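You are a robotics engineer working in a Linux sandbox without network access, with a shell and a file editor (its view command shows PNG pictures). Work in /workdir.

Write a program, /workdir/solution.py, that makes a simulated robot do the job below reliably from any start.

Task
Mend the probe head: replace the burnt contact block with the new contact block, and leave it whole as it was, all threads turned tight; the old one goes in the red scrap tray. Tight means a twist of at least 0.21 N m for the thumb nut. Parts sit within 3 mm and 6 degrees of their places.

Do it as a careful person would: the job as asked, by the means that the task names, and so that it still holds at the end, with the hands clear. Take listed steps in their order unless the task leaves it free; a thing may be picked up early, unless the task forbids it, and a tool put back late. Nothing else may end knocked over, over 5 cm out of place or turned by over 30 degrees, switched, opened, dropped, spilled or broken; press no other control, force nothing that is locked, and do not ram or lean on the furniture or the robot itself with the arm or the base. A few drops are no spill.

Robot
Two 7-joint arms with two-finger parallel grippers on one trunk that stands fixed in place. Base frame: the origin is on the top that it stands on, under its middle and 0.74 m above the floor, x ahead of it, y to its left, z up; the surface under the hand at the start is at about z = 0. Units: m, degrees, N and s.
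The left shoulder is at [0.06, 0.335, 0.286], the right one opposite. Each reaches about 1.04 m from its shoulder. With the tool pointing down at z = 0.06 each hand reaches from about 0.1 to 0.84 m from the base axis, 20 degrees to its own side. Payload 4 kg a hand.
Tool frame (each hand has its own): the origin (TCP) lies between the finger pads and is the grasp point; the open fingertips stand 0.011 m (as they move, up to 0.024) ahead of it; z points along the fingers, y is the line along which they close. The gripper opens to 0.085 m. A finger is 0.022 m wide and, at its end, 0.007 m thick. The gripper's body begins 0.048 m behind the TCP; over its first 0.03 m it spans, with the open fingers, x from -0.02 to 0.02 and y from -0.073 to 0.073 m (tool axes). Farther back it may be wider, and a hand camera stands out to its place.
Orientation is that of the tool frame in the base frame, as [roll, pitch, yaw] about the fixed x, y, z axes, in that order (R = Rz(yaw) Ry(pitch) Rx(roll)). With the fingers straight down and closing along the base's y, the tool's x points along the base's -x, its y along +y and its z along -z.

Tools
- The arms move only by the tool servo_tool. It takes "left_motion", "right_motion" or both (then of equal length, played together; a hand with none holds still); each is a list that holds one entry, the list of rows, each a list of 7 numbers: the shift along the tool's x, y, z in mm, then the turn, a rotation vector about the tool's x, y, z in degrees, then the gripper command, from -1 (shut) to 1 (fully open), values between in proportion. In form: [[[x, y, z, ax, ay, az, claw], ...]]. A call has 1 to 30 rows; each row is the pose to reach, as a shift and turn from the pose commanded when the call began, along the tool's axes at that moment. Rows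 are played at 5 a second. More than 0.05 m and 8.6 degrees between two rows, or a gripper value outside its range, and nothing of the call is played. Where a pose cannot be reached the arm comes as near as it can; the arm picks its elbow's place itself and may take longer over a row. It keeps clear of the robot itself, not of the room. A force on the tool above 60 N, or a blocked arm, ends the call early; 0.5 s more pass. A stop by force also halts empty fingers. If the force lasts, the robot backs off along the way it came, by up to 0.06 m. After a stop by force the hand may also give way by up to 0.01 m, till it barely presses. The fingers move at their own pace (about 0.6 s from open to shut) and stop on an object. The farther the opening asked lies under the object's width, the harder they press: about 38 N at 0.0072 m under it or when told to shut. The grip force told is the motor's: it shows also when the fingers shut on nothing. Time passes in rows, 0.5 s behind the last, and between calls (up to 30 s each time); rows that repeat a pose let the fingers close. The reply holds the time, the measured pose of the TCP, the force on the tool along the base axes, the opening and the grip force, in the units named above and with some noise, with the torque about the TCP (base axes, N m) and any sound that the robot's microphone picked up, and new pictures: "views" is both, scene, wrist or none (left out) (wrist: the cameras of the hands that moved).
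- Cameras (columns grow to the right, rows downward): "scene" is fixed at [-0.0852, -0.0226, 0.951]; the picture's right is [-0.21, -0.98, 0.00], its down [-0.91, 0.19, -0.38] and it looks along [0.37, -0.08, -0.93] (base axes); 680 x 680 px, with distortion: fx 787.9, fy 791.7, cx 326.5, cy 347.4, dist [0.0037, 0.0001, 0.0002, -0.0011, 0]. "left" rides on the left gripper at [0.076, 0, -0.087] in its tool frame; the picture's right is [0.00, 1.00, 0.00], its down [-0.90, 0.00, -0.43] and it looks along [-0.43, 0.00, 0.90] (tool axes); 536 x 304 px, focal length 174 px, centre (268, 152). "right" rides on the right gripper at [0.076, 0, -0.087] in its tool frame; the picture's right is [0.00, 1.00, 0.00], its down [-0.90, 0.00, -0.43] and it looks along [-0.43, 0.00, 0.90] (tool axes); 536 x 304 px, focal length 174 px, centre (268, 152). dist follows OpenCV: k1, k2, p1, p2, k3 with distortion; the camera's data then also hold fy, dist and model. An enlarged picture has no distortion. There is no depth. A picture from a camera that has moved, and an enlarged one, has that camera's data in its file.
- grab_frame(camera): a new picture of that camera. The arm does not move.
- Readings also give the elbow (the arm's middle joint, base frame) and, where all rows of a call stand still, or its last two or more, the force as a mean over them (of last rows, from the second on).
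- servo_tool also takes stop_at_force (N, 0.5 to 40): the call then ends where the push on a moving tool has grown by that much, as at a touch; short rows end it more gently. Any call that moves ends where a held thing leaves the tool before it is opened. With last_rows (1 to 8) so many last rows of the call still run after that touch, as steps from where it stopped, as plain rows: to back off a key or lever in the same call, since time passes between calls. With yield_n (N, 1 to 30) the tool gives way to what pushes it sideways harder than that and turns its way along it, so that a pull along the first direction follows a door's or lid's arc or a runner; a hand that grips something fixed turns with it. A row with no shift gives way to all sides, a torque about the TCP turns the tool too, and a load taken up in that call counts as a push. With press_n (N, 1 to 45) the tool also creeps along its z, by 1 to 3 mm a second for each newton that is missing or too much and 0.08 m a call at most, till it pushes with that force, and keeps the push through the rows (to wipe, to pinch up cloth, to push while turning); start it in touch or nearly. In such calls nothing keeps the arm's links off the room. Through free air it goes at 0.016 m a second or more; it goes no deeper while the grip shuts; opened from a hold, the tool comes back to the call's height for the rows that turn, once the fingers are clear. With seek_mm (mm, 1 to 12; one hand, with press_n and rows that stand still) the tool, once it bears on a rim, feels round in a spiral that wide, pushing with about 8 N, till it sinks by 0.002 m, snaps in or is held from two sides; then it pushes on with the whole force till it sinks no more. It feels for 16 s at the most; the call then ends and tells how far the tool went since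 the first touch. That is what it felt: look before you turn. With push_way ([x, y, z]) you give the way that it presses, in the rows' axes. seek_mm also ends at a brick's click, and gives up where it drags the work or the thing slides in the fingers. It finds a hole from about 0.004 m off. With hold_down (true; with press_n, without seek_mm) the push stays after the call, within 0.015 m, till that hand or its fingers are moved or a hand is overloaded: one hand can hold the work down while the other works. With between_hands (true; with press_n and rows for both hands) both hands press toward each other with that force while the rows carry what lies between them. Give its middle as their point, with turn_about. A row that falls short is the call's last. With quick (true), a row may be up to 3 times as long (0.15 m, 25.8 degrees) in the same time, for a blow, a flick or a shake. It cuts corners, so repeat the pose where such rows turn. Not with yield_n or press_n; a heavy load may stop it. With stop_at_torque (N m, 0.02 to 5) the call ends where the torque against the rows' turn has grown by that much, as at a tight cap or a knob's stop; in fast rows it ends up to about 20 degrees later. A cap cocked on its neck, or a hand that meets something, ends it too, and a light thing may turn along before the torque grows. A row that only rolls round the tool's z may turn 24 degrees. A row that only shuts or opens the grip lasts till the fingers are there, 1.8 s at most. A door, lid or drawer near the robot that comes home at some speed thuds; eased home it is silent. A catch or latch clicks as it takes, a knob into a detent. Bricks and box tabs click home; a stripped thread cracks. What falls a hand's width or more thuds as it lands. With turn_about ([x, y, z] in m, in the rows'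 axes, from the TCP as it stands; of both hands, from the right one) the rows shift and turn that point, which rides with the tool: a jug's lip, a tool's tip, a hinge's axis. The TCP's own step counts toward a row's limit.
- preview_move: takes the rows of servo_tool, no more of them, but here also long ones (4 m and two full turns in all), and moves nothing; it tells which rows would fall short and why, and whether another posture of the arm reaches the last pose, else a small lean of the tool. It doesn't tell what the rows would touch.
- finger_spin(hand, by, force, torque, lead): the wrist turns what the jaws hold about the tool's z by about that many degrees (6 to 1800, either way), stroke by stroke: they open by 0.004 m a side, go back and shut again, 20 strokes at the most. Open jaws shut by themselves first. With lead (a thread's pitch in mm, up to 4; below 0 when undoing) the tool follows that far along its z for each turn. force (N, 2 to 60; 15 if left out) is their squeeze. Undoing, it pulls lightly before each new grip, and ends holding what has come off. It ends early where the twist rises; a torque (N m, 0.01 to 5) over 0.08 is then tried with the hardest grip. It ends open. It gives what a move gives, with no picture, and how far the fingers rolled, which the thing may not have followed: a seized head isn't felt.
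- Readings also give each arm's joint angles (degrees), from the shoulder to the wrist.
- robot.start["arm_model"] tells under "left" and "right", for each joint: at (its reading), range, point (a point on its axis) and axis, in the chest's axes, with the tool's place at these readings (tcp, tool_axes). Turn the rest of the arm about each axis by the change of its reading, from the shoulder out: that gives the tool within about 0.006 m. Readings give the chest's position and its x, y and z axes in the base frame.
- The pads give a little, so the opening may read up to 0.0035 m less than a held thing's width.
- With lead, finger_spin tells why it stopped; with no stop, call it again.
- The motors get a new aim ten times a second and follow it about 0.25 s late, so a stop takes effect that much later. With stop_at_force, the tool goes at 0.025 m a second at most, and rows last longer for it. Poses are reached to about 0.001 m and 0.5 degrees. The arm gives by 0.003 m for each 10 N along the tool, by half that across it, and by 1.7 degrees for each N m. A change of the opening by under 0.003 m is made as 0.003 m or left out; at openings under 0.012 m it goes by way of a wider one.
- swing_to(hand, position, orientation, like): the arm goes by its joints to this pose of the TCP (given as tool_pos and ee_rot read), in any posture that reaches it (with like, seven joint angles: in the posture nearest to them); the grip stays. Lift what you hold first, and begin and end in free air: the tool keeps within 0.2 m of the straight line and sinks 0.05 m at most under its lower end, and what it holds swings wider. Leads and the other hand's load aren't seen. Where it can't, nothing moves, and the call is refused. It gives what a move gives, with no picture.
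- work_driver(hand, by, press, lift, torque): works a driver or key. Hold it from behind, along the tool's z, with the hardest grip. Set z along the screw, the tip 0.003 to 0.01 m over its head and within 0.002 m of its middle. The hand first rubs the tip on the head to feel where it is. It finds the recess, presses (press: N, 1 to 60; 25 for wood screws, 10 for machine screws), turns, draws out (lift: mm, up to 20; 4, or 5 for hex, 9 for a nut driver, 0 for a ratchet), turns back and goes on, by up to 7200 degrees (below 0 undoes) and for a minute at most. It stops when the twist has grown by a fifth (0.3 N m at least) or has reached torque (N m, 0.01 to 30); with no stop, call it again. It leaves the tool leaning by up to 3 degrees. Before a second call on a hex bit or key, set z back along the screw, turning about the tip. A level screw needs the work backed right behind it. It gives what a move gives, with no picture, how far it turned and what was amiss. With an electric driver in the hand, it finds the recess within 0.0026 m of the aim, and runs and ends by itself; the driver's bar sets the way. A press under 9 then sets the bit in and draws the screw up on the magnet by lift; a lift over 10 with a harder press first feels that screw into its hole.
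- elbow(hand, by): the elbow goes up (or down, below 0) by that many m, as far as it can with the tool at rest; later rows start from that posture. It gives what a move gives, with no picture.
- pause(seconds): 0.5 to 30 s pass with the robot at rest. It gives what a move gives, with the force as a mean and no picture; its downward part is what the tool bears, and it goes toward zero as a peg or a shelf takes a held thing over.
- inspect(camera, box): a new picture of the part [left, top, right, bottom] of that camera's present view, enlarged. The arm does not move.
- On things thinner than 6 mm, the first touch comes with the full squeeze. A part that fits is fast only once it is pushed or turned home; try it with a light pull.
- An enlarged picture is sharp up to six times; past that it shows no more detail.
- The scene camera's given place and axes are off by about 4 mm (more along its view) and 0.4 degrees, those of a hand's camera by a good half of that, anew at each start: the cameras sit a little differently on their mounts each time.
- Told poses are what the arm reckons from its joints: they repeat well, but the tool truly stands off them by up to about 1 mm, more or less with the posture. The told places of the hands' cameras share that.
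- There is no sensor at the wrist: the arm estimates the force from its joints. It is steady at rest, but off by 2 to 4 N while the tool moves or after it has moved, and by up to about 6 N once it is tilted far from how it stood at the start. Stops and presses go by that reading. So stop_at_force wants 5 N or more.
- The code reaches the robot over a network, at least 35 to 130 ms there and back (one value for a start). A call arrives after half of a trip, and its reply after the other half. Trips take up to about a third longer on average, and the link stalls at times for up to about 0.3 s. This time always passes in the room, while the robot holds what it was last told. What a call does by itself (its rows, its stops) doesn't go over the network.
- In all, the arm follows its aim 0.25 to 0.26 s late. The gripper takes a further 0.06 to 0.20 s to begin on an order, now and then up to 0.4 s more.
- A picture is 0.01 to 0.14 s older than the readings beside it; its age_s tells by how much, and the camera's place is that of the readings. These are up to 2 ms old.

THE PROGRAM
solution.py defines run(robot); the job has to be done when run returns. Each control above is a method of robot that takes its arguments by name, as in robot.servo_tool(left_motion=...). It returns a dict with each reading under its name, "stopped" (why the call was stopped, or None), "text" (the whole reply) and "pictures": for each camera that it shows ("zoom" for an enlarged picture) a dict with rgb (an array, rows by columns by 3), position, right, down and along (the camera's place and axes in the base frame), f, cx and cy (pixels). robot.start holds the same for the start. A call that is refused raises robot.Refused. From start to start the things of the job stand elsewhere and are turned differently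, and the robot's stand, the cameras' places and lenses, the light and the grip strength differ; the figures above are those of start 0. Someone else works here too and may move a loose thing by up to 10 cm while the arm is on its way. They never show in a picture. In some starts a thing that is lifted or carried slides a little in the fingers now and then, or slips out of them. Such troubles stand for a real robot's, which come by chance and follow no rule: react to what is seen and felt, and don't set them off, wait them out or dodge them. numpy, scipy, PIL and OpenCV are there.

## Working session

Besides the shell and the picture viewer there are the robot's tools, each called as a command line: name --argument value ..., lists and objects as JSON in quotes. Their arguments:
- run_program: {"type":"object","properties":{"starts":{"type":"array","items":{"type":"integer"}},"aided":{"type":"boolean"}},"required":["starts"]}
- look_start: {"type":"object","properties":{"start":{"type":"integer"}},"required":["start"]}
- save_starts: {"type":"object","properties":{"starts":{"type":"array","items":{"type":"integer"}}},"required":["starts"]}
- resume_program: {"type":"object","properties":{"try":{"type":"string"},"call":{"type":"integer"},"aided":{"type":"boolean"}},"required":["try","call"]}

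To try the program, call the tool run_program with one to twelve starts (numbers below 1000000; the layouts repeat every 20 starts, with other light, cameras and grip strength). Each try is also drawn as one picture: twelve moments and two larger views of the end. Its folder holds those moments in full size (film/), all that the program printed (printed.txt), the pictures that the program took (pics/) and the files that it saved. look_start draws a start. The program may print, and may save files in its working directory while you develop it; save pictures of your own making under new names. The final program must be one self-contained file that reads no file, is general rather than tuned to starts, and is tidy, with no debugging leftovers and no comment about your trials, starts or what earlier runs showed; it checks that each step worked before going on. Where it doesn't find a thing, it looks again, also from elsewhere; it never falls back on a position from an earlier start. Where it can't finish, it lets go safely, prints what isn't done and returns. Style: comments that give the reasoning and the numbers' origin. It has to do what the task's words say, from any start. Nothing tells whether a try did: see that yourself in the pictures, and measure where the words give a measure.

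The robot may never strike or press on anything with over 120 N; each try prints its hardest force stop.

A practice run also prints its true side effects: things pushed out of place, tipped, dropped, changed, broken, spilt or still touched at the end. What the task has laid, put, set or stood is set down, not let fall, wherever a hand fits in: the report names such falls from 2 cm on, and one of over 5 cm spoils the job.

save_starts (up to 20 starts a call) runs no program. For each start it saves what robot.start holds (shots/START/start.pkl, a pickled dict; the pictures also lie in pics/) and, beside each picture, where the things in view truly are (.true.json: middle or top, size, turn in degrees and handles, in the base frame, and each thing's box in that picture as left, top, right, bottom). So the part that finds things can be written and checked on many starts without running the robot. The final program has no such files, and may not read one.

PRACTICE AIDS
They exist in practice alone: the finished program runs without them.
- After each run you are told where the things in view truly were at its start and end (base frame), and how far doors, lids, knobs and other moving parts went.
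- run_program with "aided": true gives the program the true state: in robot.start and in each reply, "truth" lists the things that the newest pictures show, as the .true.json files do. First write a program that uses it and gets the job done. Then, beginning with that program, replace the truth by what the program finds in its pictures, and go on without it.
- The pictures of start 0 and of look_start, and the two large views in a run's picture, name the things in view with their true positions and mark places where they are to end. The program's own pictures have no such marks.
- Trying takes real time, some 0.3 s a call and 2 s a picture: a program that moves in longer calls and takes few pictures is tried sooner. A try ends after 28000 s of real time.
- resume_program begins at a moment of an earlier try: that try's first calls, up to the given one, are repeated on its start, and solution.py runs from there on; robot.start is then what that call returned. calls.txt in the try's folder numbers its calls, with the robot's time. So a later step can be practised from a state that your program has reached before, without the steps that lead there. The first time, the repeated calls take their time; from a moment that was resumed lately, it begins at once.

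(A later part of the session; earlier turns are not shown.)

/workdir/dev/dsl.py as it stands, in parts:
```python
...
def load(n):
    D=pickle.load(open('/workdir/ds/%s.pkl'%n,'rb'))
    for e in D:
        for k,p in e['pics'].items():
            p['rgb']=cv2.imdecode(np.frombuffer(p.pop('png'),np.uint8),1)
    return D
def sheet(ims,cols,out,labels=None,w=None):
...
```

```bash
cd /workdir && cat dev/t7.py dev/t4.py dev/t6.py dev/dsl.py; ls runs | tail -5; cat shots/0/pics/000_scene.true.json | head -120
```

```text
from dsl import *; import t4; from t1 import pic,tool; from p1 import *; import json,time,types,sys
np.set_printoptions(precision=1,suppress=True,linewidth=200)
def fingers(T,gap):
    g=gap/MM/2; tip=np.sqrt(57**2-(g-6.3)**2)-33
    return [apply(T,np.vstack(F)*[1,s,1]) for s in (-1,1) for F in ([rect(23,9,tip,g+4),rect(23,9,tip-38,g+4)],[rect(28,12,tip-20,g+11),rect(40,60,-60,g/2+40)])]
ims=[];lab=[]
for n in (0,4,5,10):
    D=load('016_start%d'%n); cs,E,H=t4.cal16(D)
    cam=Camera(types.SimpleNamespace(start={'pictures':D[0]['pics']}),D[0]['side']); cam.error=E
    def view(e):
        v=View(pic(e),cam); v.hidden=v.cover(fingers(tool(e),e['gap'])); return v
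    def draw(s,T):
        im=s.view.rgb.copy(); im[s.view.hidden]//=2
        cv2.drawContours(im,cv2.findContours(np.uint8(s.patch),cv2.RETR_LIST,1)[0],-1,(0,255,255))
        for S in s.shape.solids: cv2.polylines(im,[cv2.convexHull(np.int32(s.view.project(apply(T,S))*16))],True,(255,0,255),1,cv2.LINE_AA,4)
        for p in np.int32(np.round(s.edges)): cv2.circle(im,tuple(map(int,p)),1,(255,255,255),-1)
        return im
    for i,e in enumerate(D):
        for name,sh,zg,tag in (('thumb nut',NUT,0.018,'held'),('new contact block',NEW_BLOCK,0.0225,'held mid'),('burnt contact block',BURNT_BLOCK,0.0225,'held mid'),('clamp plate',PLATE,0.02,'held mid')):
            t0=time.time()
            def tru(P): return min([t for t in e['truth'] if t['name']==name and 'centre' in t],key=lambda t:norm((t['centre']-P)[:2]))
            if e['tag']==name+' '+tag:
                T=tool(e)@pose([0,0,zg],[180,0,0]); S=[Sighting(view(e),sh,T,0.012)]
                q,T=fit(S,[T@level([0,0,0],y) for y in ((0,15) if sh is NUT else (0,))],(3,1,6,4,8,10))
            elif e['tag'] in (name+' look',name+' put'):
                t=tru(e['p']); T=level(np.array(t['centre'])+[0.005,0.004,0.003],t['yaw']+8)
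                S=[Sighting(view(x),sh,T,0.025) for x in (D[i:i+2] if 'look' in e['tag'] else [e])]
                if 'look' in e['tag']: c=crossing(S); q,T=fit(S,[level(c,y)@pose(turn=r) for r in sh.rests for y in range(0,360,30)],(10,10,10,20,20,30))
                else: q,T=fit(S,[T],(10,10,10,20,20,30))
            else: continue
            t=tru(T[:3,3]); print(n,e['tag'][:5],e['tag'][-5:],'%.2f'%q,tool(e)[:3,:3].T@(T[:3,3]-t['centre'])/MM,'yaw %.1f tilt %.1f/%d'%(wrap(bearing(T[:,0])-t['yaw'],sh.period),tilt_of(T),t['tilt']),'%.1fs'%(time.time()-t0))
            if sh is BURNT_BLOCK or (sh is not NUT and n in (5,)): ims.append(draw(S[0],T)); lab.append('%d %.2f'%(n,q))
sheet(ims,4,'/tmp/a.png',lab)
from t1 import *
def cal16(D):
    cs=cast(pic(D[2])['rgb']); H0=tr(D[0],'clamp plate')[0]; H0[2,3]=0
    O=[]
    for e in [e for e in D if e['tag'] in('cal',)]+[D[9]]+[[e for e in D if e['tag']=='thumb nut held wide'][0]][:0]+[D[[e['tag'] for e in D].index('thumb nut put')+1]]:
        v=View(pic(e),cs)
        for s in (-1,1):
            T=H0@pose([s*0.048,0,0.05]); u=v.project(T[:3,3])
            if (u<4).any() or (u>[532,300]).any(): continue
            q=v.edges(NUT,T,0.01)
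            if len(q)<40: continue
            y=solve(lambda y:v.misfit(NUT,T@nudge(np.r_[y[:3],0,0,0]),q),np.zeros(3),(6,2,0.6,0.2)); T=T@nudge(np.r_[y[:3],0,0,0])
            if np.mean(abs(v.misfit(NUT,T,q))<0.3)<0.6: continue
            O.append((v.told,s,apply(inv(v.told)@T,[0,0,0.008])))
    def f(x):
        r=[]
        for C,s,Q in O:
            P=apply(inv(C@nudge(x[3:9]))@H0@nudge(np.r_[x[0],x[1],0,0,0,x[2]]),[s*0.048,0,0.058])
            r+=[*((P[:2]/P[2]-Q[:2]/Q[2])*P[2]/MM),0.3*(P[2]-Q[2])/MM]
        return np.array(r)
    x=optimize.least_squares(f,np.zeros(9),loss='soft_l1',f_scale=0.3).x; print(len(O),x,f(x).std())
    return cs,nudge(x[3:9]),H0@nudge(np.r_[x[0],x[1],0,0,0,x[2]])
def fingers(T,gap):
    g=gap/MM/2
    return [apply(T,np.vstack(F)*[1,s,1]) for s in (-1,1) for F in ([rect(24,14,24,0,g+6.3),rect(24,14,-15,0,g+6.3)],[rect(40,30,2,0,g+19),rect(40,60,-60,0,g+34)])]
if __name__=='__main__':
  ims=[]
  for n in (0,4,5,10):
    D=load('016_start%d'%n); cs,E,H=cal16(D)
    for e in D:
        for name,sh,zg,tags in (('thumb nut',NUT,0.018,['held']),('new contact block',BLOCK,0.0225,['held','held mid']),('clamp plate',PLATE,0.02,['held mid','held wide'])):
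            if e['tag'] in [name+' '+t for t in tags]:
                v=View(pic(e),cs,E); v.fingers=fingers(tool(e),e['gap']); T=tool(e)@pose([0,0,zg],[180,0,0]); q=v.edges(sh,T,0.012)
                best=None
                for yw in ((0,10,20) if sh is NUT else (0,)):
                    y=solve(lambda y:np.r_[v.misfit(sh,T@nudge(y),q)],np.r_[0,0,0,0,0,yw],(5,2,0.6,0.2)); sc=np.mean(abs(v.misfit(sh,T@nudge(y),q))<0.25)
                    if best is None or sc>best[0]: best=sc,y
                T=T@nudge(best[1]); t=min([t for t in e['truth'] if t['name']==name and 'centre' in t],key=lambda t:norm(t['centre']-T[:3,3]))
                print(n,e['tag'][-18:],round(best[0],2),best[1],'err',tool(e)[:3,:3].T@(T[:3,3]-t['centre'])/MM,t['tilt'])
                if n in (4,10): ims.append(v.draw([(sh,T)],[q]))
  sheet(ims,4,'/tmp/a.png')
from dsl import *; from p1 import *; import json,time,types
np.set_printoptions(precision=2,suppress=True,linewidth=200)
S=[0]+list(range(2,20)); ims=[]
for s in S:
    T=pickle.load(open('../shots/%d/start.pkl'%s,'rb')); rb=types.SimpleNamespace(start=T)
    th={}
    for k in ('scene','left','right'):
        for t in json.load(open('../shots/%d/pics/000_%s.true.json'%(s,k)))['things']:
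            if 'centre' in t: th[t['name']]=level(t['centre'],t['yaw'])
    V=[Camera(rb,k).first for k in ('scene','left','right')]
    t=time.time(); B=Bench(V); L=th['leaflet']@pose([0,-0.0965,-0.133]); d=inv(L)@B.leaflet
    o='%2d %.1fs leaf %s %d'%(s,time.time()-t,np.int32(d[:2,3]/MM),turn_of(d)[2])
    for n,sh in (('clamp plate',PLATE),('new contact block',NEW_BLOCK),('red scrap tray',TRAY)):
        c=B.candidates(V,sh); o+=' | '+' '.join('%d/%d'%(norm(x[:2,3]-th[n][:2,3])/MM,wrap(turn_of(inv(x)@th[n])[2],180)) for x in c[:5])
    print(o,'%.1f'%(time.time()-t))
    im=np.dstack([B.mat*150]*3).astype(np.uint8); f=lambda P:np.int32((P[:,:2]-B.cells[0,0,:2])/B.CELL)[:,::-1]
    cv2.polylines(im,[f(B.border)],True,(255,255,0)); cv2.polylines(im,[cv2.convexHull(f(apply(B.leaflet,LEAFLET)))],True,(255,0,0))
    for p in f(np.array([[.06,.33],[.06,-.33],[0,0]])): cv2.circle(im,tuple(map(int,p)),10,(0,255,255))
    ims.append(im[::-1,::-1])
sheet(ims,5,'/tmp/a.png',S)
import pickle,cv2,numpy as np
def load(n):
    D=pickle.load(open('/workdir/ds/%s.pkl'%n,'rb'))
    for e in D:
        for k,p in e['pics'].items():
            p['rgb']=cv2.imdecode(np.frombuffer(p.pop('png'),np.uint8),1)
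    return D
def sheet(ims,cols,out,labels=None,w=None):
    ims=[np.ascontiguousarray(i).copy() for i in ims]
    ims=[np.dstack([i]*3) if i.ndim==2 else i for i in ims]
    if w: ims=[cv2.resize(i,(w,int(i.shape[0]*w/i.shape[1])),interpolation=cv2.INTER_AREA) for i in ims]
    H=max(i.shape[0] for i in ims);W=max(i.shape[1] for i in ims)
    S=np.zeros((H*((len(ims)+cols-1)//cols),W*cols,3),np.uint8)
    for k,i in enumerate(ims):
        if labels:
            cv2.putText(i,str(labels[k]),(3,14),0,0.45,(0,0,0),3);cv2.putText(i,str(labels[k]),(3,14),0,0.45,(255,255,255),1)
        S[k//cols*H:k//cols*H+i.shape[0],k%cols*W:k%cols*W+i.shape[1]]=i
    cv2.imwrite(out,S[...,::-1])
016_start4
016_start5
017_start0
017_start12
017_start9
{"time_s": 0.0, "things": [{"name": "new contact block", "centre": [0.157, -0.273, 0.017], "size": [0.048, 0.028, 0.033], "yaw": -51.0, "tilt": 0, "foot_top_z": [0.0, 0.033], "box": [463, 408, 505, 453]}, {"name": "clamp plate", "centre": [0.29, 0.033, 0.039], "size": [0.128, 0.04, 0.006], "yaw": -101.0, "tilt": 0, "foot_top_z": [0.036, 0.042], "box": [166, 352, 271, 387]}, {"name": "thumb nut", "centre": [0.299, 0.081, 0.05], "size": [0.028, 0.028, 0.016], "yaw": -101.0, "tilt": 0, "foot_top_z": [0.042, 0.058], "box": [166, 354, 190, 379]}, {"name": "thumb nut", "centre": [0.281, -0.014, 0.05], "size": [0.028, 0.028, 0.016], "yaw": -101.0, "tilt": 0, "foot_top_z": [0.042, 0.058], "box": [245, 352, 269, 378]}, {"name": "burnt contact block", "centre": [0.29, 0.033, 0.04], "size": [0.048, 0.028, 0.033], "yaw": -101.0, "tilt": 0, "foot_top_z": [0.024, 0.057], "box": [203, 360, 234, 376]}, {"name": "red scrap tray", "top": [0.341, -0.28, 0.004], "size": [0.124, 0.094], "yaw": -93.0}, {"name": "red scrap tray", "centre": [0.341, -0.28, 0.015], "size":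 [0.14, 0.11, 0.03], "yaw": -93.0, "tilt": 0, "foot_top_z": [0.0, 0.03], "box": [392, 247, 514, 342]}, {"name": "leaflet", "centre": [0.596, -0.071, 0.133], "size": [0.42, 0.193, 0.265], "yaw": -99.0, "tilt": 0, "foot_top_z": [0.0, 0.265], "box": [66, -9, 425, 234]}]}
```

View /workdir/start0/pics/000_scene.png

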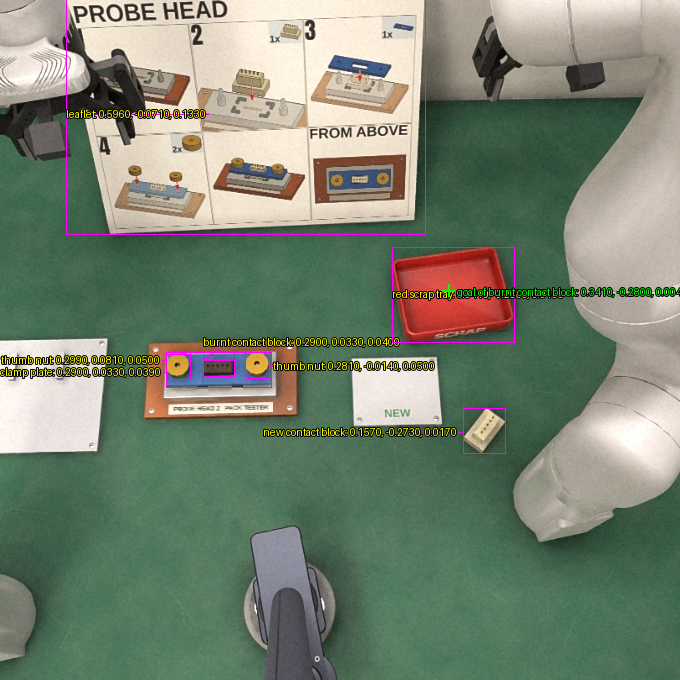

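```bash
cd /workdir/dev && python - <<'E'
from dsl import *
S=[0]+list(range(2,20))
ims=[pickle.load(open('../shots/%d/start.pkl'%s,'rb'))['pictures']['scene']['rgb'] for s in S]
sheet(ims,5,'/tmp/b.png',S,w=380)
import json
for s in S:
    th={}
    for k in ('scene','left','right'):
        for t in json.load(open('../shots/%d/pics/000_%s.true.json'%(s,k)))['things']:
            if 'centre' in t: th[t['name']]=t
    T=pickle.load(open('../shots/%d/start.pkl'%s,'rb'))
    print(s,*[(n[:5],th[n]['centre'][:2],int(th[n]['yaw'])) for n in ('clamp plate','new contact block','red scrap tray','leaflet')], np.round(T['left_tool_pos'],2),np.round(T['right_tool_pos'],2), np.round(T['chest position'],3))
print(T['arm_model']['left'])
E
python t6.py | tail -20
```

```text
0 ('clamp', [0.29, 0.033], -101) ('new c', [0.157, -0.273], -51) ('red s', [0.341, -0.28], -93) ('leafl', [0.596, -0.071], -99) [0.45 0.11 0.31] [ 0.46 -0.37  0.26] [-0.     0.     0.286]
2 ('clamp', [0.277, 0.143], -75) ('new c', [0.138, 0.087], 125) ('red s', [0.464, -0.121], -69) ('leafl', [0.486, 0.229], -86) [0.45 0.43 0.35] [ 0.38 -0.01  0.35] [0.    0.    0.286]
3 ('clamp', [0.359, 0.133], -97) ('new c', [0.224, 0.091], -147) ('red s', [0.435, -0.176], -120) ('leafl', [0.588, 0.197], -88) [0.46 0.3  0.32] [ 0.45 -0.08  0.28] [0.    0.    0.286]
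4 ('clamp', [0.343, 0.18], -102) ('new c', [0.094, 0.092], 156) ('red s', [0.453, -0.142], -97) ('leafl', [0.584, 0.18], -82) [0.5  0.39 0.28] [0.38 0.01 0.34] [0.    0.    0.286]
5 ('clamp', [0.349, 0.056], -100) ('new c', [0.219, -0.007], 112) ('red s', [0.44, -0.291], -69) ('leafl', [0.591, 0.127], -83) [0.42 0.18 0.3 ] [ 0.42 -0.18  0.31] [-0.    -0.     0.286]
6 ('clamp', [0.28, 0.146], -87) ('new c', [0.26, -0.115], -73) ('red s', [0.492, -0.157], -68) ('leafl', [0.465, 0.227], -93) [0.43 0.33 0.32] [ 0.45 -0.08  0.3 ] [-0.     0.     0.286]
7 ('clamp', [0.256, 0.185], -78) ('new c', [0.194, -0.056], -171) ('red s', [0.339, -0.178], -53) ('leafl', [0.474, 0.27], -67) [0.49 0.53 0.32] [ 0.38 -0.01  0.26] [-0.     0.     0.286]
8 ('clamp', [0.447, 0.076], -167) ('new c', [0.354, 0.203], 43) ('red s', [0.237, -0.184], 160) ('leafl', [0.6, -0.19], -170) [0.49 0.24 0.29] [ 0.45 -0.08  0.27] [0.    0.    0.286]
9 ('clamp', [0.237, 0.203], -75) ('new c', [0.188, -0.11], -19) ('red s', [0.462, -0.069], -103) ('leafl', [0.473, 0.354], -79) [0.46 0.47 0.36] [ 0.38 -0.03  0.27] [-0.    -0.     0.286]
10 ('clamp', [0.308, 0.187], -89) ('new c', [0.435, 0.235], -145) ('red s', [0.525, -0.1], -111) ('leafl', [0.606, 0.301], -87) [0.38 0.44 0.32] [0.38 0.01 0.36] [0.    0.    0.286]
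11 ('clamp', [0.362, 0.124], -150) ('new c', [0.107, 0.159], 172) ('red s', [0.172, -0.13], 171) ('leafl', [0.545, -0.056], -165) [0.44 0.32 0.36] [ 0.37 -0.04  0.28] [-0.    -0.     0.286]
12 ('clamp', [0.199, 0.031], -99) ('new c', [0.335, 0.021], 173) ('red s', [0.324, -0.268], -96) ('leafl', [0.53, 0.06], -100) [0.42 0.18 0.34] [ 0.42 -0.18  0.34] [ 0.    -0.     0.286]
13 ('clamp', [0.311, 0.024], -103) ('new c', [0.151, -0.218], 91) ('red s', [0.358, -0.305], -103) ('leafl', [0.601, -0.106], -107) [0.44 0.12 0.27] [ 0.51 -0.37  0.29] [0.    0.    0.286]
14 ('clamp', [0.288, 0.178], -86) ('new c', [0.141, 0.212], -57) ('red s', [0.455, -0.157], -85) ('leafl', [0.554, 0.29], -76) [0.42 0.57 0.33] [ 0.38 -0.    0.26] [-0.    -0.     0.286]
15 ('clamp', [0.252, 0.147], -76) ('new c', [0.117, 0.043], -114) ('red s', [0.476, -0.149], -82) ('leafl', [0.447, 0.326], -87) [0.42 0.35 0.27] [ 0.37 -0.05  0.32] [-0.    -0.     0.286]
16 ('clamp', [0.437, 0.182], -146) ('new c', [0.307, 0.078], -166) ('red s', [0.254, -0.117], -158) ('leafl', [0.597, 0.044], -139) [0.47 0.4  0.27] [ 0.37 -0.02  0.31] [-0.    -0.     0.286]
17 ('clamp', [0.365, -0.051], -11) ('new c', [0.57, -0.108], 28) ('red s', [0.705, 0.064], -40) ('leafl', [0.371, 0.169], -27) [0.44 0.12 0.29] [ 0.52 -0.3   0.27] [ 0.    -0.     0.286]
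18 ('clamp', [0.275, 0.148], -98) ('new c', [0.142, 0.182], -51) ('red s', [0.443, -0.167], -94) ('leafl', [0.571, 0.222], -108) [0.52 0.53 0.27] [ 0.38 -0.02  0.36] [0.    0.    0.286]
19 ('clamp', [0.263, 0.203], -83) ('new c', [0.162, 0.163], 122) ('red s', [0.46, -0.086], -99) ('leafl', [0.449, 0.315], -78) [0.42 0.45 0.28] [0.37 0.04 0.33] [-0.    -0.     0.286]
{'at': [9.1, 12.54, 33.83, 100.17, -7.41, 69.55, -153.34], 'range': [[-175.0, 175.0], [-126.0, 126.0], [-175.0, 175.0], [2.0, 145.0], [-175.0, 175.0], [-117.0, 117.0], [-175.0, 175.0]], 'point': [[0.06, 0.33, -0.1283], [0.0608, 0.3353, 0.0], [0.107, 0.3344, 0.2054], [0.1546, 0.3214, 0.41], [0.3317, 0.4033, 0.3363], [0.4204, 0.4478, 0.2993], [0.4204, 0.4476, 0.1318]], 'axis': [[0.0, 0.0, -1.0], [0.1581, 0.9874, 0.0], [0.2144, -0.0343, 0.9762], [-0.4052, 0.9062, 0.1208], [0.8369, 0.4209, -0.3498], [-0.4493, 0.8934, 0.0], [-0.0003, -0.0002, -1.0]], 'slides': [False, False, False, False, False, False, False], 'tcp': [0.4204, 0.4476, -0.0102], 'tool_axes': [[-1.0, -0.0006, 0.0003], [-0.0006, 1.0, -0.0002], [-0.0003, -0.0002, -1.0]]}
 0 0.4s leaf [0 0] 0 | 5/0 14/0 | 16/0 379/38 | 12/0 7/-3 4/0 0.5
 2 0.3s leaf [2 0] 1 | 4/0 16/0 6/0 | 13/0 629/28 | 2/-1 11/0 9/-1 0.5
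 3 0.4s leaf [3 3] 0 | 11/0 7/0 24/0 | 4/0 153/-68 | 4/0 6/0 4/0 0.5
 4 0.3s leaf [-2  6] -2 | 12/0 20/0 5/-1 | 4/0 | 2/0 6/0 63/-63 0.4
 5 0.3s leaf [10  3] -1 | 6/0 9/0 15/0 | 2/0 | 3/0 1/0 3/0 0.4
 6 0.3s leaf [1 1] 1 | 10/0 8/0 15/3 | 7/-1 8/16 426/0 | 5/0 7/0 34/-12 0.6
 7 0.3s leaf [-4 -3] 0 | 6/0 13/0 | 5/0 22/-81 | 4/0 1/0 0.4
 8 0.3s leaf [4 4] 2 | 12/0 6/0 12/0 | 3/0 5/0 5/2 166/30 | 1/0 0.4
 9 0.3s leaf [0 1] 1 | 7/0 32/0 | 1/0 25/71 321/50 295/71 | 3/0 3/0 6/0 0.4
10 0.3s leaf [1 5] 0 | 7/0 26/0 14/0 | 1/0 5/0 4/-2 149/25 | 2/0 3/0 17/0 0.4
11 0.3s leaf [-10   0] 0 | 9/0 11/-1 11/0 | 15/0 | 14/0 52/81 0.4
12 0.3s leaf [-4  4] 0 | 8/0 | 0/0 4/2 2/1 | 4/0 2/0 1/0 0.4
13 0.3s leaf [-3  0] -1 | 5/0 17/1 | 7/0 | 2/0 7/-1 15/0 0.5
14 0.3s leaf [-3  0] 0 | 5/0 24/0 16/0 | 3/0 344/29 | 2/0 3/0 0.4
15 0.3s leaf [1 4] 0 | 14/0 8/1 19/0 | 3/0 102/-17 | 6/0 5/0 9/0 0.4
16 0.3s leaf [ 2 13] 0 | 4/0 16/0 34/0 | 9/-76 5/5 13/-87 821/-23 869/-43 | 4/0 18/0 0.4
17 0.3s leaf [-2  0] 0 | 8/0 7/0 24/0 | 4/0 4/0 351/40 4/0 214/40 | 3/0 4/0 58/-53 0.4
18 0.3s leaf [-4  4] 0 | 8/0 15/0 | 7/0 644/-29 682/-41 | 5/0 10/0 0.4
19 0.4s leaf [-1 -4] 0 | 5/0 13/7 16/0 | 4/0 102/-45 | 1/0 2/0 30/-65 0.5
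```

View /tmp/b.png

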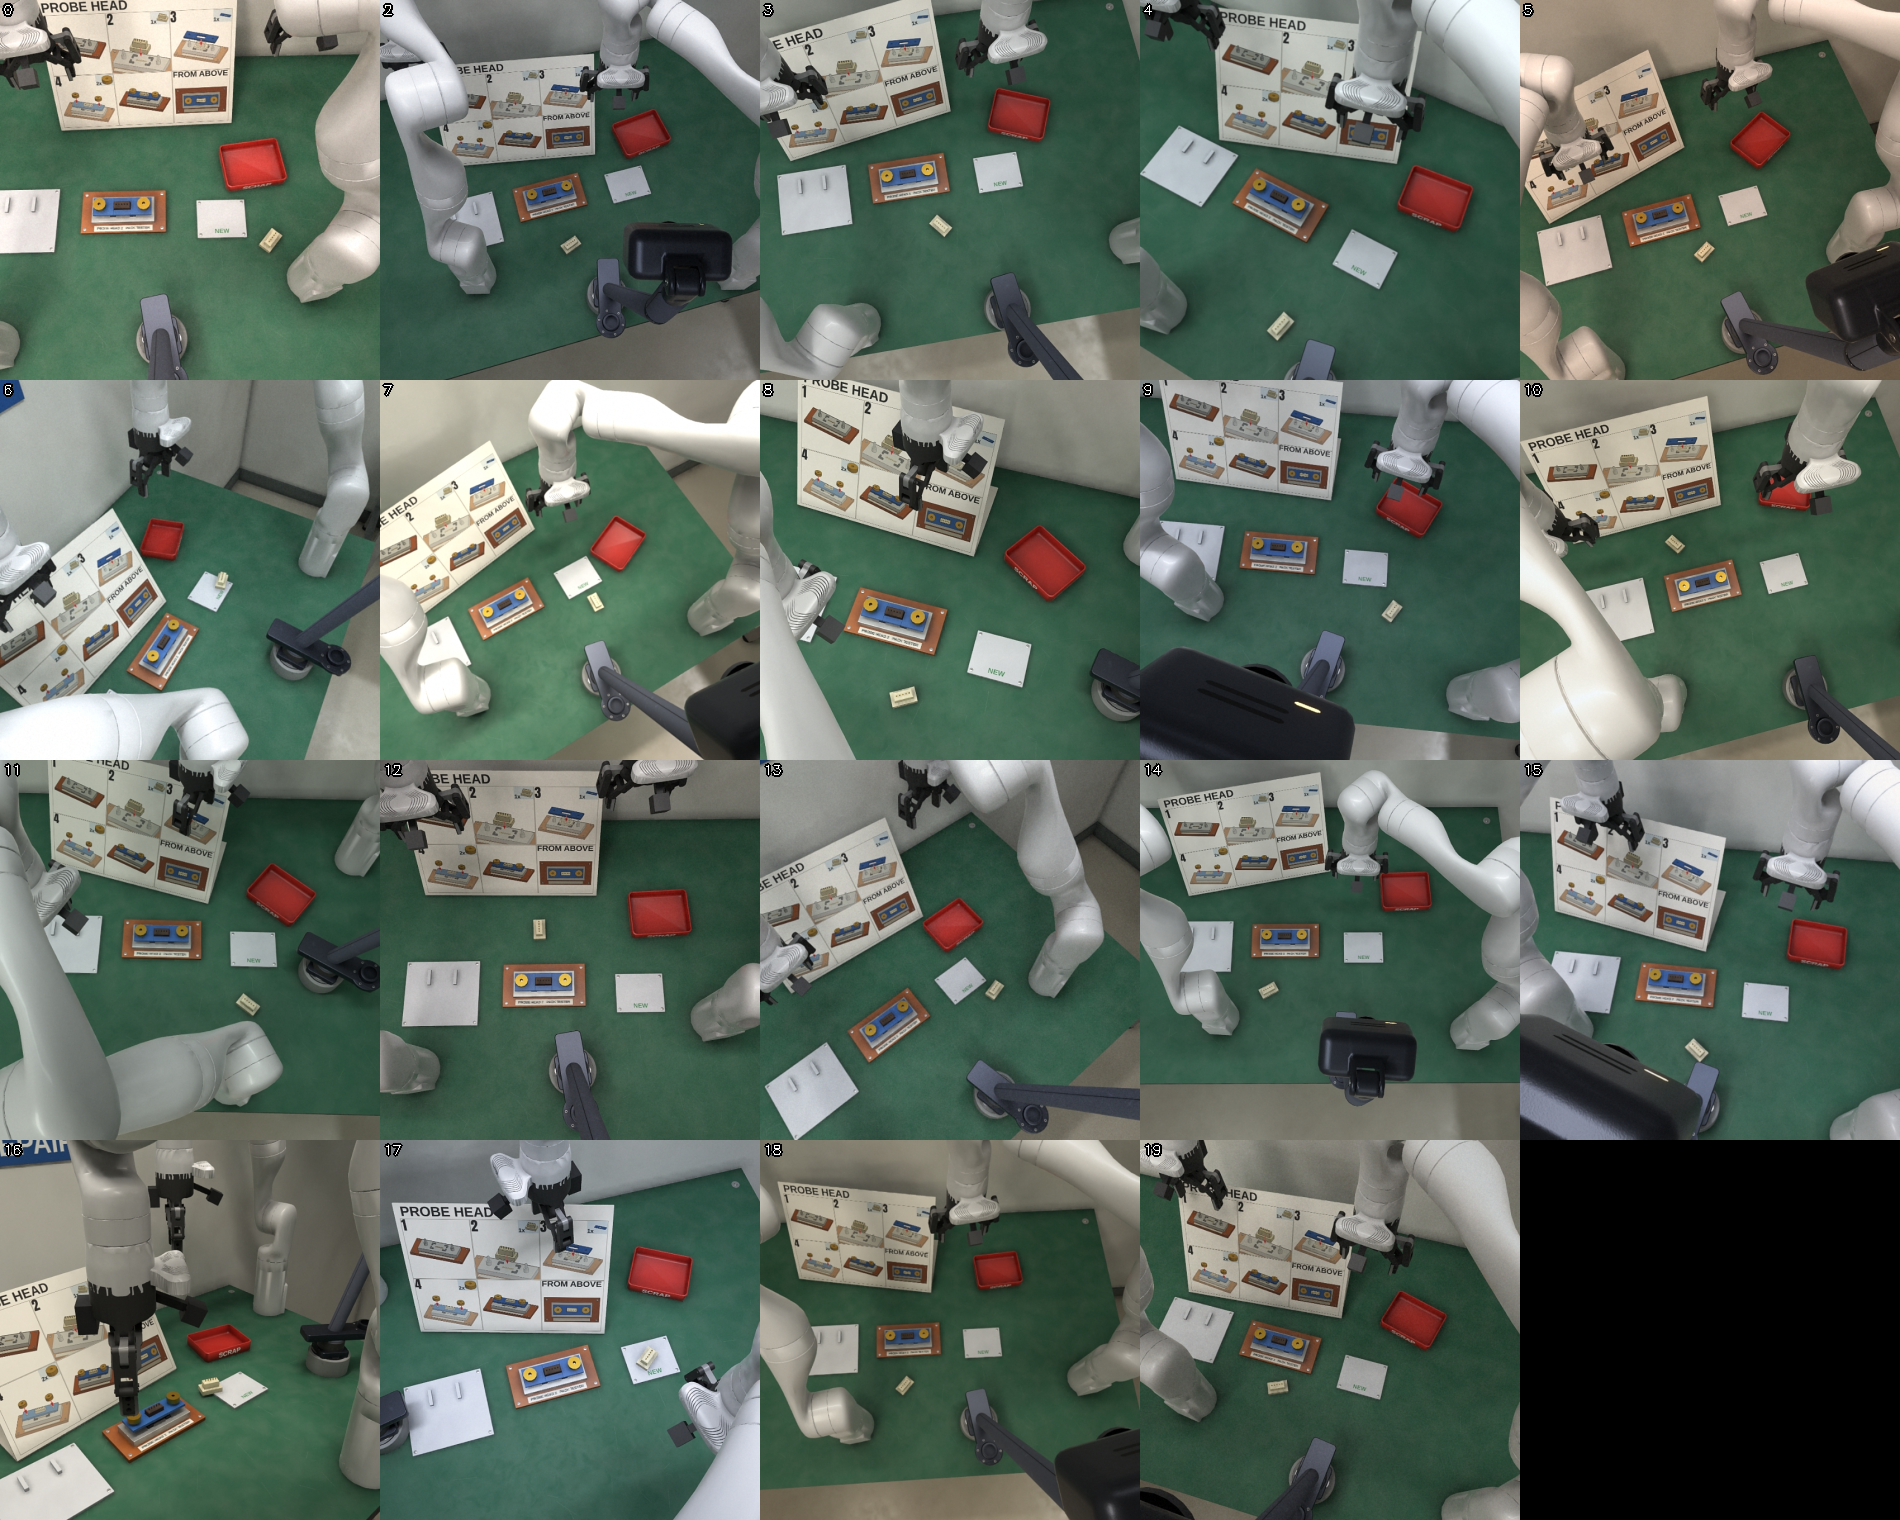

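View /tmp/a.png

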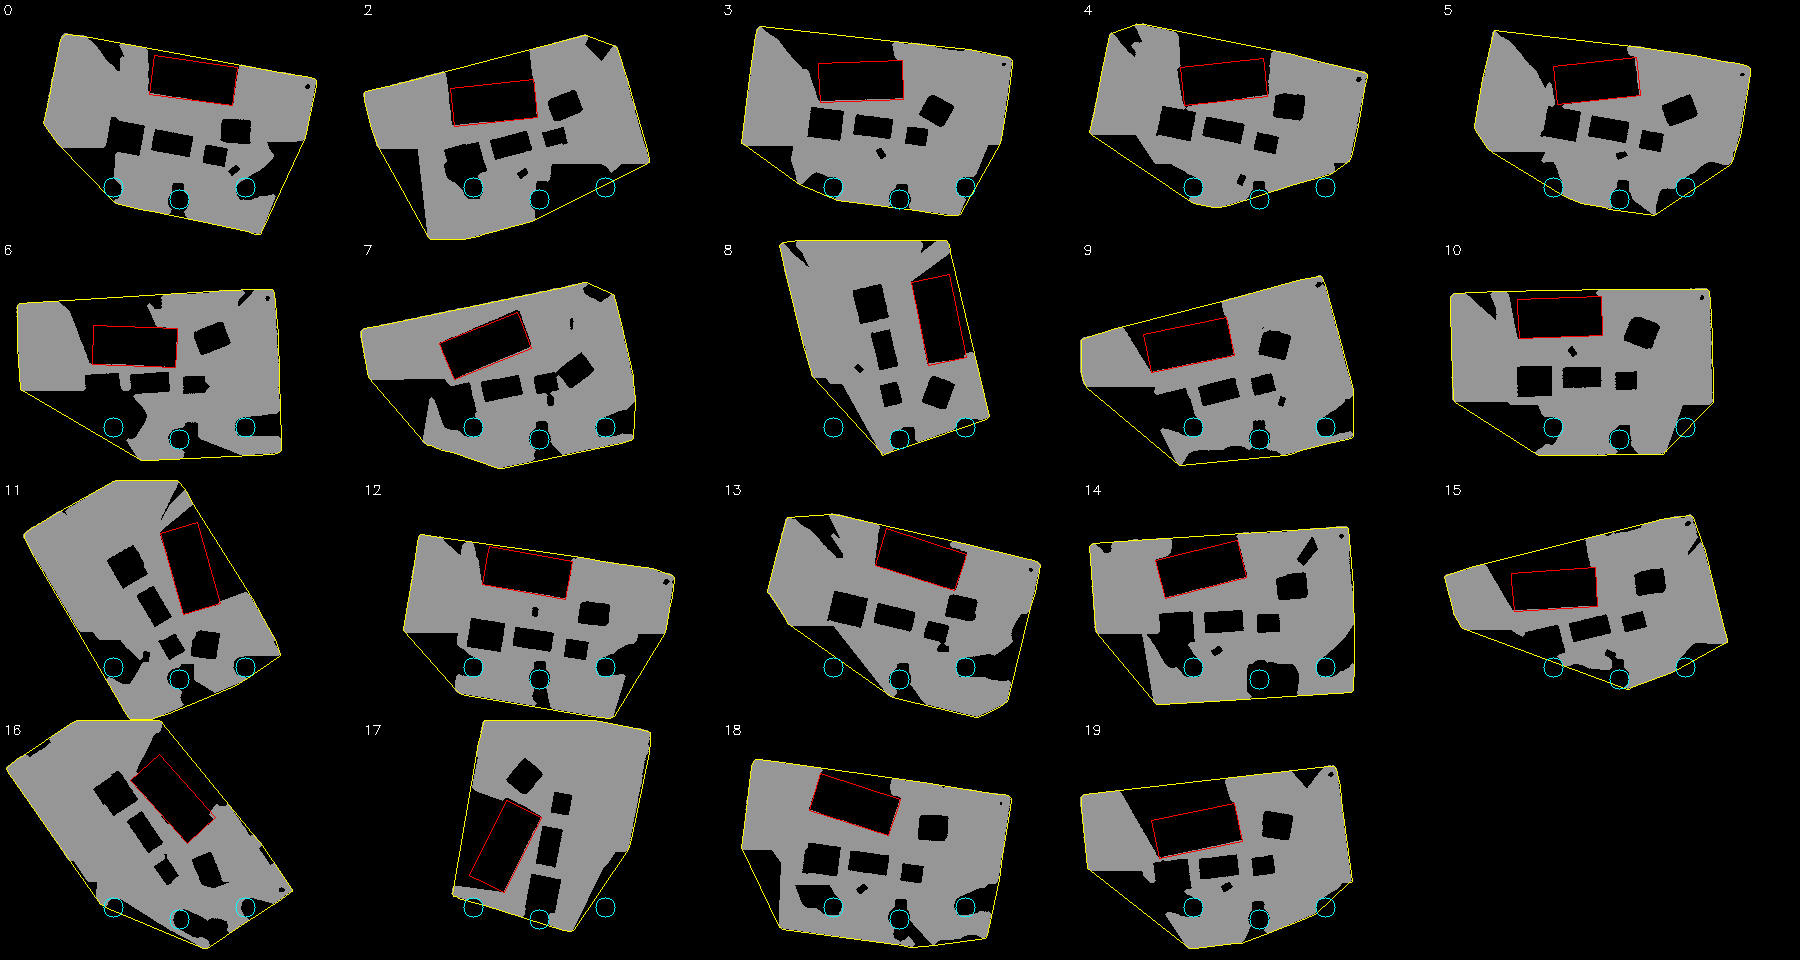

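```bash
cd /workdir/dev && python - <<'E'
from dsl import *; from p1 import *
np.set_printoptions(precision=3,suppress=True,linewidth=200)
for s in [0]+list(range(2,20)):
    T=pickle.load(open('../shots/%d/start.pkl'%s,'rb'))
    o=[]
    for side in ('left','right'):
        p=T['pictures'][side]; R=Rotation.from_euler('xyz',T[side+'_ee_rot'],degrees=True).as_matrix()
        o+=[R.T@(np.array(p['position'])-T[side+'_tool_pos']),R.T@p['along'],round(p['f']),p['rgb'].shape[:2]]
    print(s,*o[:4],o[4],np.round(T['pictures']['scene']['position'],2))
E
grep -h curve ../runs/016_start5/printed.txt ../runs/016_start0/printed.txt | cut -c1-330; ls ../runs ../runs/016_start5; grep -h "LOST\|held\|on stud\|run down" ../runs/01[3-6]*/printed.txt | cut -c1-200
```

```text
0 [ 0.075  0.    -0.088] [-0.429  0.     0.903] 174 (304, 536) [ 0.076 -0.    -0.087] [-0.09 -0.02  0.95]
2 [ 0.075 -0.    -0.088] [-0.431  0.     0.902] 174 (304, 536) [ 0.075  0.    -0.086] [-0.27  0.11  1.35]
3 [ 0.075 -0.    -0.088] [-0.431  0.     0.903] 174 (304, 536) [ 0.075  0.    -0.086] [0.09 0.13 1.  ]
4 [ 0.075  0.    -0.088] [-0.429 -0.     0.903] 174 (304, 536) [ 0.075  0.001 -0.086] [-0.06 -0.05  0.99]
5 [ 0.075 -0.    -0.088] [-0.431 -0.     0.902] 174 (304, 536) [ 0.075  0.    -0.086] [-0.14  0.18  1.29]
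6 [ 0.075  0.    -0.088] [-0.43  -0.001  0.903] 174 (304, 536) [ 0.075 -0.    -0.086] [0.01 0.49 0.86]
7 [ 0.076 -0.    -0.088] [-0.43  -0.001  0.903] 174 (304, 536) [ 0.075 -0.    -0.086] [-0.08  0.13  1.09]
8 [ 0.076 -0.001 -0.088] [-0.431  0.001  0.903] 174 (304, 536) [ 0.075  0.    -0.086] [0.17 0.37 0.99]
9 [ 0.075 -0.    -0.088] [-0.431 -0.001  0.902] 174 (304, 536) [ 0.075 -0.    -0.086] [-0.09 -0.03  1.04]
10 [ 0.075 -0.    -0.088] [-0.43   0.     0.903] 174 (304, 536) [ 0.075  0.    -0.087] [0.11 0.24 0.99]
11 [ 0.075 -0.    -0.088] [-0.429 -0.     0.904] 174 (304, 536) [ 0.076 -0.    -0.086] [0.09 0.48 1.01]
12 [ 0.075 -0.    -0.088] [-0.431  0.001  0.902] 174 (304, 536) [ 0.075  0.    -0.087] [-0.03  0.03  1.  ]
13 [ 0.075 -0.    -0.088] [-0.429  0.001  0.903] 174 (304, 536) [ 0.076  0.    -0.086] [0.03 0.16 0.97]
14 [ 0.075 -0.    -0.088] [-0.429 -0.001  0.903] 174 (304, 536) [ 0.075 -0.    -0.087] [-0.2   0.04  1.41]
15 [ 0.075 -0.    -0.088] [-0.428  0.     0.904] 174 (304, 536) [ 0.075  0.    -0.087] [-0.13 -0.06  1.04]
16 [ 0.075 -0.    -0.088] [-0.43   0.001  0.903] 174 (304, 536) [ 0.076  0.    -0.087] [0.44 0.84 0.59]
17 [ 0.076 -0.    -0.088] [-0.43  -0.001  0.903] 174 (304, 536) [ 0.076  0.    -0.086] [ 0.25 -0.33  0.94]
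18 [ 0.075 -0.    -0.088] [-0.432  0.001  0.902] 174 (304, 536) [ 0.076  0.    -0.086] [-0.08  0.12  1.06]
19 [ 0.075 -0.    -0.088] [-0.432 -0.     0.902] 174 (304, 536) [ 0.076  0.    -0.086] [-0.07 -0.05  0.98]
curve 47.7 -132.0 -15/-16/0.00/280 -29/-30/-0.01/280 -45/-45/-0.01/280 -60/-60/-0.01/280 -75/-75/-0.10/280 -90/-90/0.01/280 -105/-105/-0.04/280 -120/-121/-0.06/280 -135/-136/0.00/280 -150/-151/0.01/280 -165/-166/0.04/280 -179/-180/0.03/280 164/165/0.03/280 149/150/-0.04/280
curve 48.3 43.0 -14/-15/0.05/280 -30/-30/-0.02/280 -44/-45/-0.06/280 -59/-60/-0.06/280 -74/-75/-0.08/280 -89/-90/-0.06/280 -105/-105/-0.02/280 -119/-120/-0.02/280 -135/-135/0.00/280 -149/-150/0.06/280 -164/-165/0.04/280 179/-180/-0.03/280 165/165/-0.03/280 150/150/0.09/280
curve 47.1 18.0 -15/-9/-0.02/260 -30/-23/0.01/260 -45/-38/0.07/260 -60/-53/0.11/260 -75/-68/0.11/260 -90/-83/0.13/255 -104/-98/0.07/255 -119/-113/0.10/255 -134/-127/0.10/255 -149/-142/0.20/260 -164/-156/0.21/260 -179/-171/0.44/260 165/175/0.38/260 150/161/0.66/260
curve 47.2 -167.0 -13/-3/0.72/263 -29/-9/0.42/277 -44/-10/0.12/277 -60/-10/-0.07/260 -74/-10/0.38/272 -90/-10/-0.23/277 -105/-10/-0.24/260 -119/-11/0.27/272 -134/-11/0.11/277 -150/-11/-0.16/263 -163/-11/0.42/272 -179/-12/0.13/280 164/-12/-0.40/263 150/-12/0.39/272
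curve 48.1 179.0 -13/-4/0.45/263 -29/-15/0.49/269 -44/-15/0.17/280 -60/-15/-0.29/269 -74/-16/0.48/269 -89/-16/0.27/280 -105/-16/-0.16/272 -119/-17/0.53/263 -134/-17/0.28/280 -150/-17/-0.10/272 -164/-18/0.51/263 -179/-19/0.22/280 164/-19/-0.09/272 150/-19/0.63/263
curve 48.0 -179.0 -14/-1/0.50/269 -29/-1/0.24/280 -45/-1/-0.14/269 -58/-2/0.44/263 -74/-2/-0.11/280 -90/-2/-0.20/272 -104/-3/0.35/263 -119/-3/0.36/280 -135/-3/-0.10/272 -148/-4/0.50/263 -164/-4/0.22/277 179/-4/-0.15/272 166/-5/0.49/260 150/-5/0.32/277
../runs:
003_start10
004_start3
005_start3
006_start3
007_start3
008_start3
009_start3
010_start3
011_start3
012_start3
013_start3
014_start3
015_start0
015_start10
015_start5
016_start0
016_start10
016_start4
016_start5
017_start0
017_start12
017_start9

../runs/016_start5:
calls.txt
film
film.png
pics
printed.txt
solution.py
held thumb nut [ 0.1  0.2 -0.5] [-34.0, 0]
held thumb nut [ 0.4  1.7 -2.6] [-2.0, 1]
held clamp plate [ 0.5 -0.6  1.1] [-101.0, 1]
held burnt contact block [-1.3  0.1  0.5] [-3.0, 2]
LOST t 512.8 p [ 0.1631 -0.2613  0.1047] rot [179.9, 0.2, -67.5] f [-1.4 -0.5  1. ] mz 0.22 gap 0.0 30.3 q3,7 -5.6 -15.5 []
LOST t 519.7 p [ 0.1618 -0.2646  0.1056] rot [179.9, 0.0, -76.6] f [-0.7  0.   1. ] mz 0.09 gap 0.0 30.2 q3,7 -7.9 -7.8 []
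LOST t 526.5 p [ 0.1609 -0.2656  0.1045] rot [179.9, 0.0, -78.4] f [ 0.2  0.6 -0.5] mz 0.21 gap 0.0 30.5 q3,7 -8.4 -6.3 []
LOST t 533.2 p [ 0.1604 -0.2658  0.1047] rot [-180.0, 0.2, -77.8] f [-1.   0.3  0.5] mz 0.12 gap 0.0 30.0 q3,7 -8.2 -7.0 []
held thumb nut [-0.5  0.4 -0.3] [-172.0, 0]
held thumb nut [-0.1  0.4 -0.7] [-173.0, 0]
held clamp plate [-0.1  0.8  0.2] [-89.0, 1]
held burnt contact block [-0.6  0.4 -1.2] [159.0, 0]
held new contact block [ 0.3  1.5 -0.6] [-89.0, 1]
held clamp plate [ 0.2  0.3 -0.1] [-89.0, 0]
held thumb nut [0.9 1.2 1.9] [-61.0, 1]
on stud [0.307, 0.235, 0.057, -61.0, 1] 0.074
run down [0.307, 0.235, 0.051, -167.0, 0]
held thumb nut [0.7 0.9 1.3] [-66.0, 0]
on stud [0.309, 0.139, 0.056, -65.0, 0] 0.0731
run down [0.309, 0.139, 0.05, 175.0, 0]
LOST t 186.1 p [0.4067 0.2172 0.1048] rot [-179.8, 0.0, 102.6] f [-1.6 -0.2  1.3] mz 0.14 gap 0.0 33.9 q3,7 7.9 48.8 ['stopped in row 9 (right hand): the held thing left the tool; the comma']
held thumb nut [-0.6 -0.8 -0.2] [100.0, 0]
held thumb nut [0.2 0.2 0.6] [180.0, 0]
held clamp plate [0.  0.1 0.3] [-101.0, 1]
held burnt contact block [-0.4  0.2 -3.6] [173.0, 0]
held new contact block [-0.4 -0.1 -4.2] [78.0, 0]
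held clamp plate [ 0.2  0.8 -0.2] [-102.0, 0]
held thumb nut [ 1.   0.1 -5. ] [-110.0, 1]
on stud [0.354, 0.227, 0.058, -110.0, 1] 0.0806
run down [0.353, 0.227, 0.051, 130.0, 0]
held thumb nut [ 1.6  0.2 -4.6] [-68.0, 0]
on stud [0.333, 0.133, 0.056, -68.0, 0] 0.0789
run down [0.333, 0.133, 0.05, 171.0, 0]
held thumb nut [ 0.   0.2 -2.4] [-123.0, 0]
held thumb nut [-1.  -1.9  0.5] [12.0, 1]
held clamp plate [-0.5  0.2 -0.1] [-100.0, 0]
held burnt contact block [ 0.1  0.4 -0.4] [-159.0, 0]
held new contact block [-0.8 -0.4 -0.8] [80.0, 0]
held clamp plate [-1.   0.9 -0.8] [-100.0, 1]
held thumb nut [-0.6  0.2 -7.2] [-2.0, 7]
on stud [0.357, 0.103, 0.057, -2.0, 6] 0.0813
run down [0.357, 0.104, 0.051, -132.0, 0]
held thumb nut [ 0.6 -0.8 -6.5] [148.0, 1]
on stud [0.341, 0.009, 0.056, 148.0, 0] 0.0807
run down [0.341, 0.009, 0.05, 43.0, 0]
```

```bash
cd /workdir/dev && python - <<'E'
from dsl import *
def g(s,x,y,w): return cv2.resize(pickle.load(open('../shots/%d/start.pkl'%s,'rb'))['pictures']['scene']['rgb'][y:y+w,x:x+w],(500,500),interpolation=cv2.INTER_CUBIC)
sheet([g(16,60,150,380),g(17,130,0,260),g(2,340,20,220)],3,'/tmp/b.png')
E
```

```text
(no output)
```

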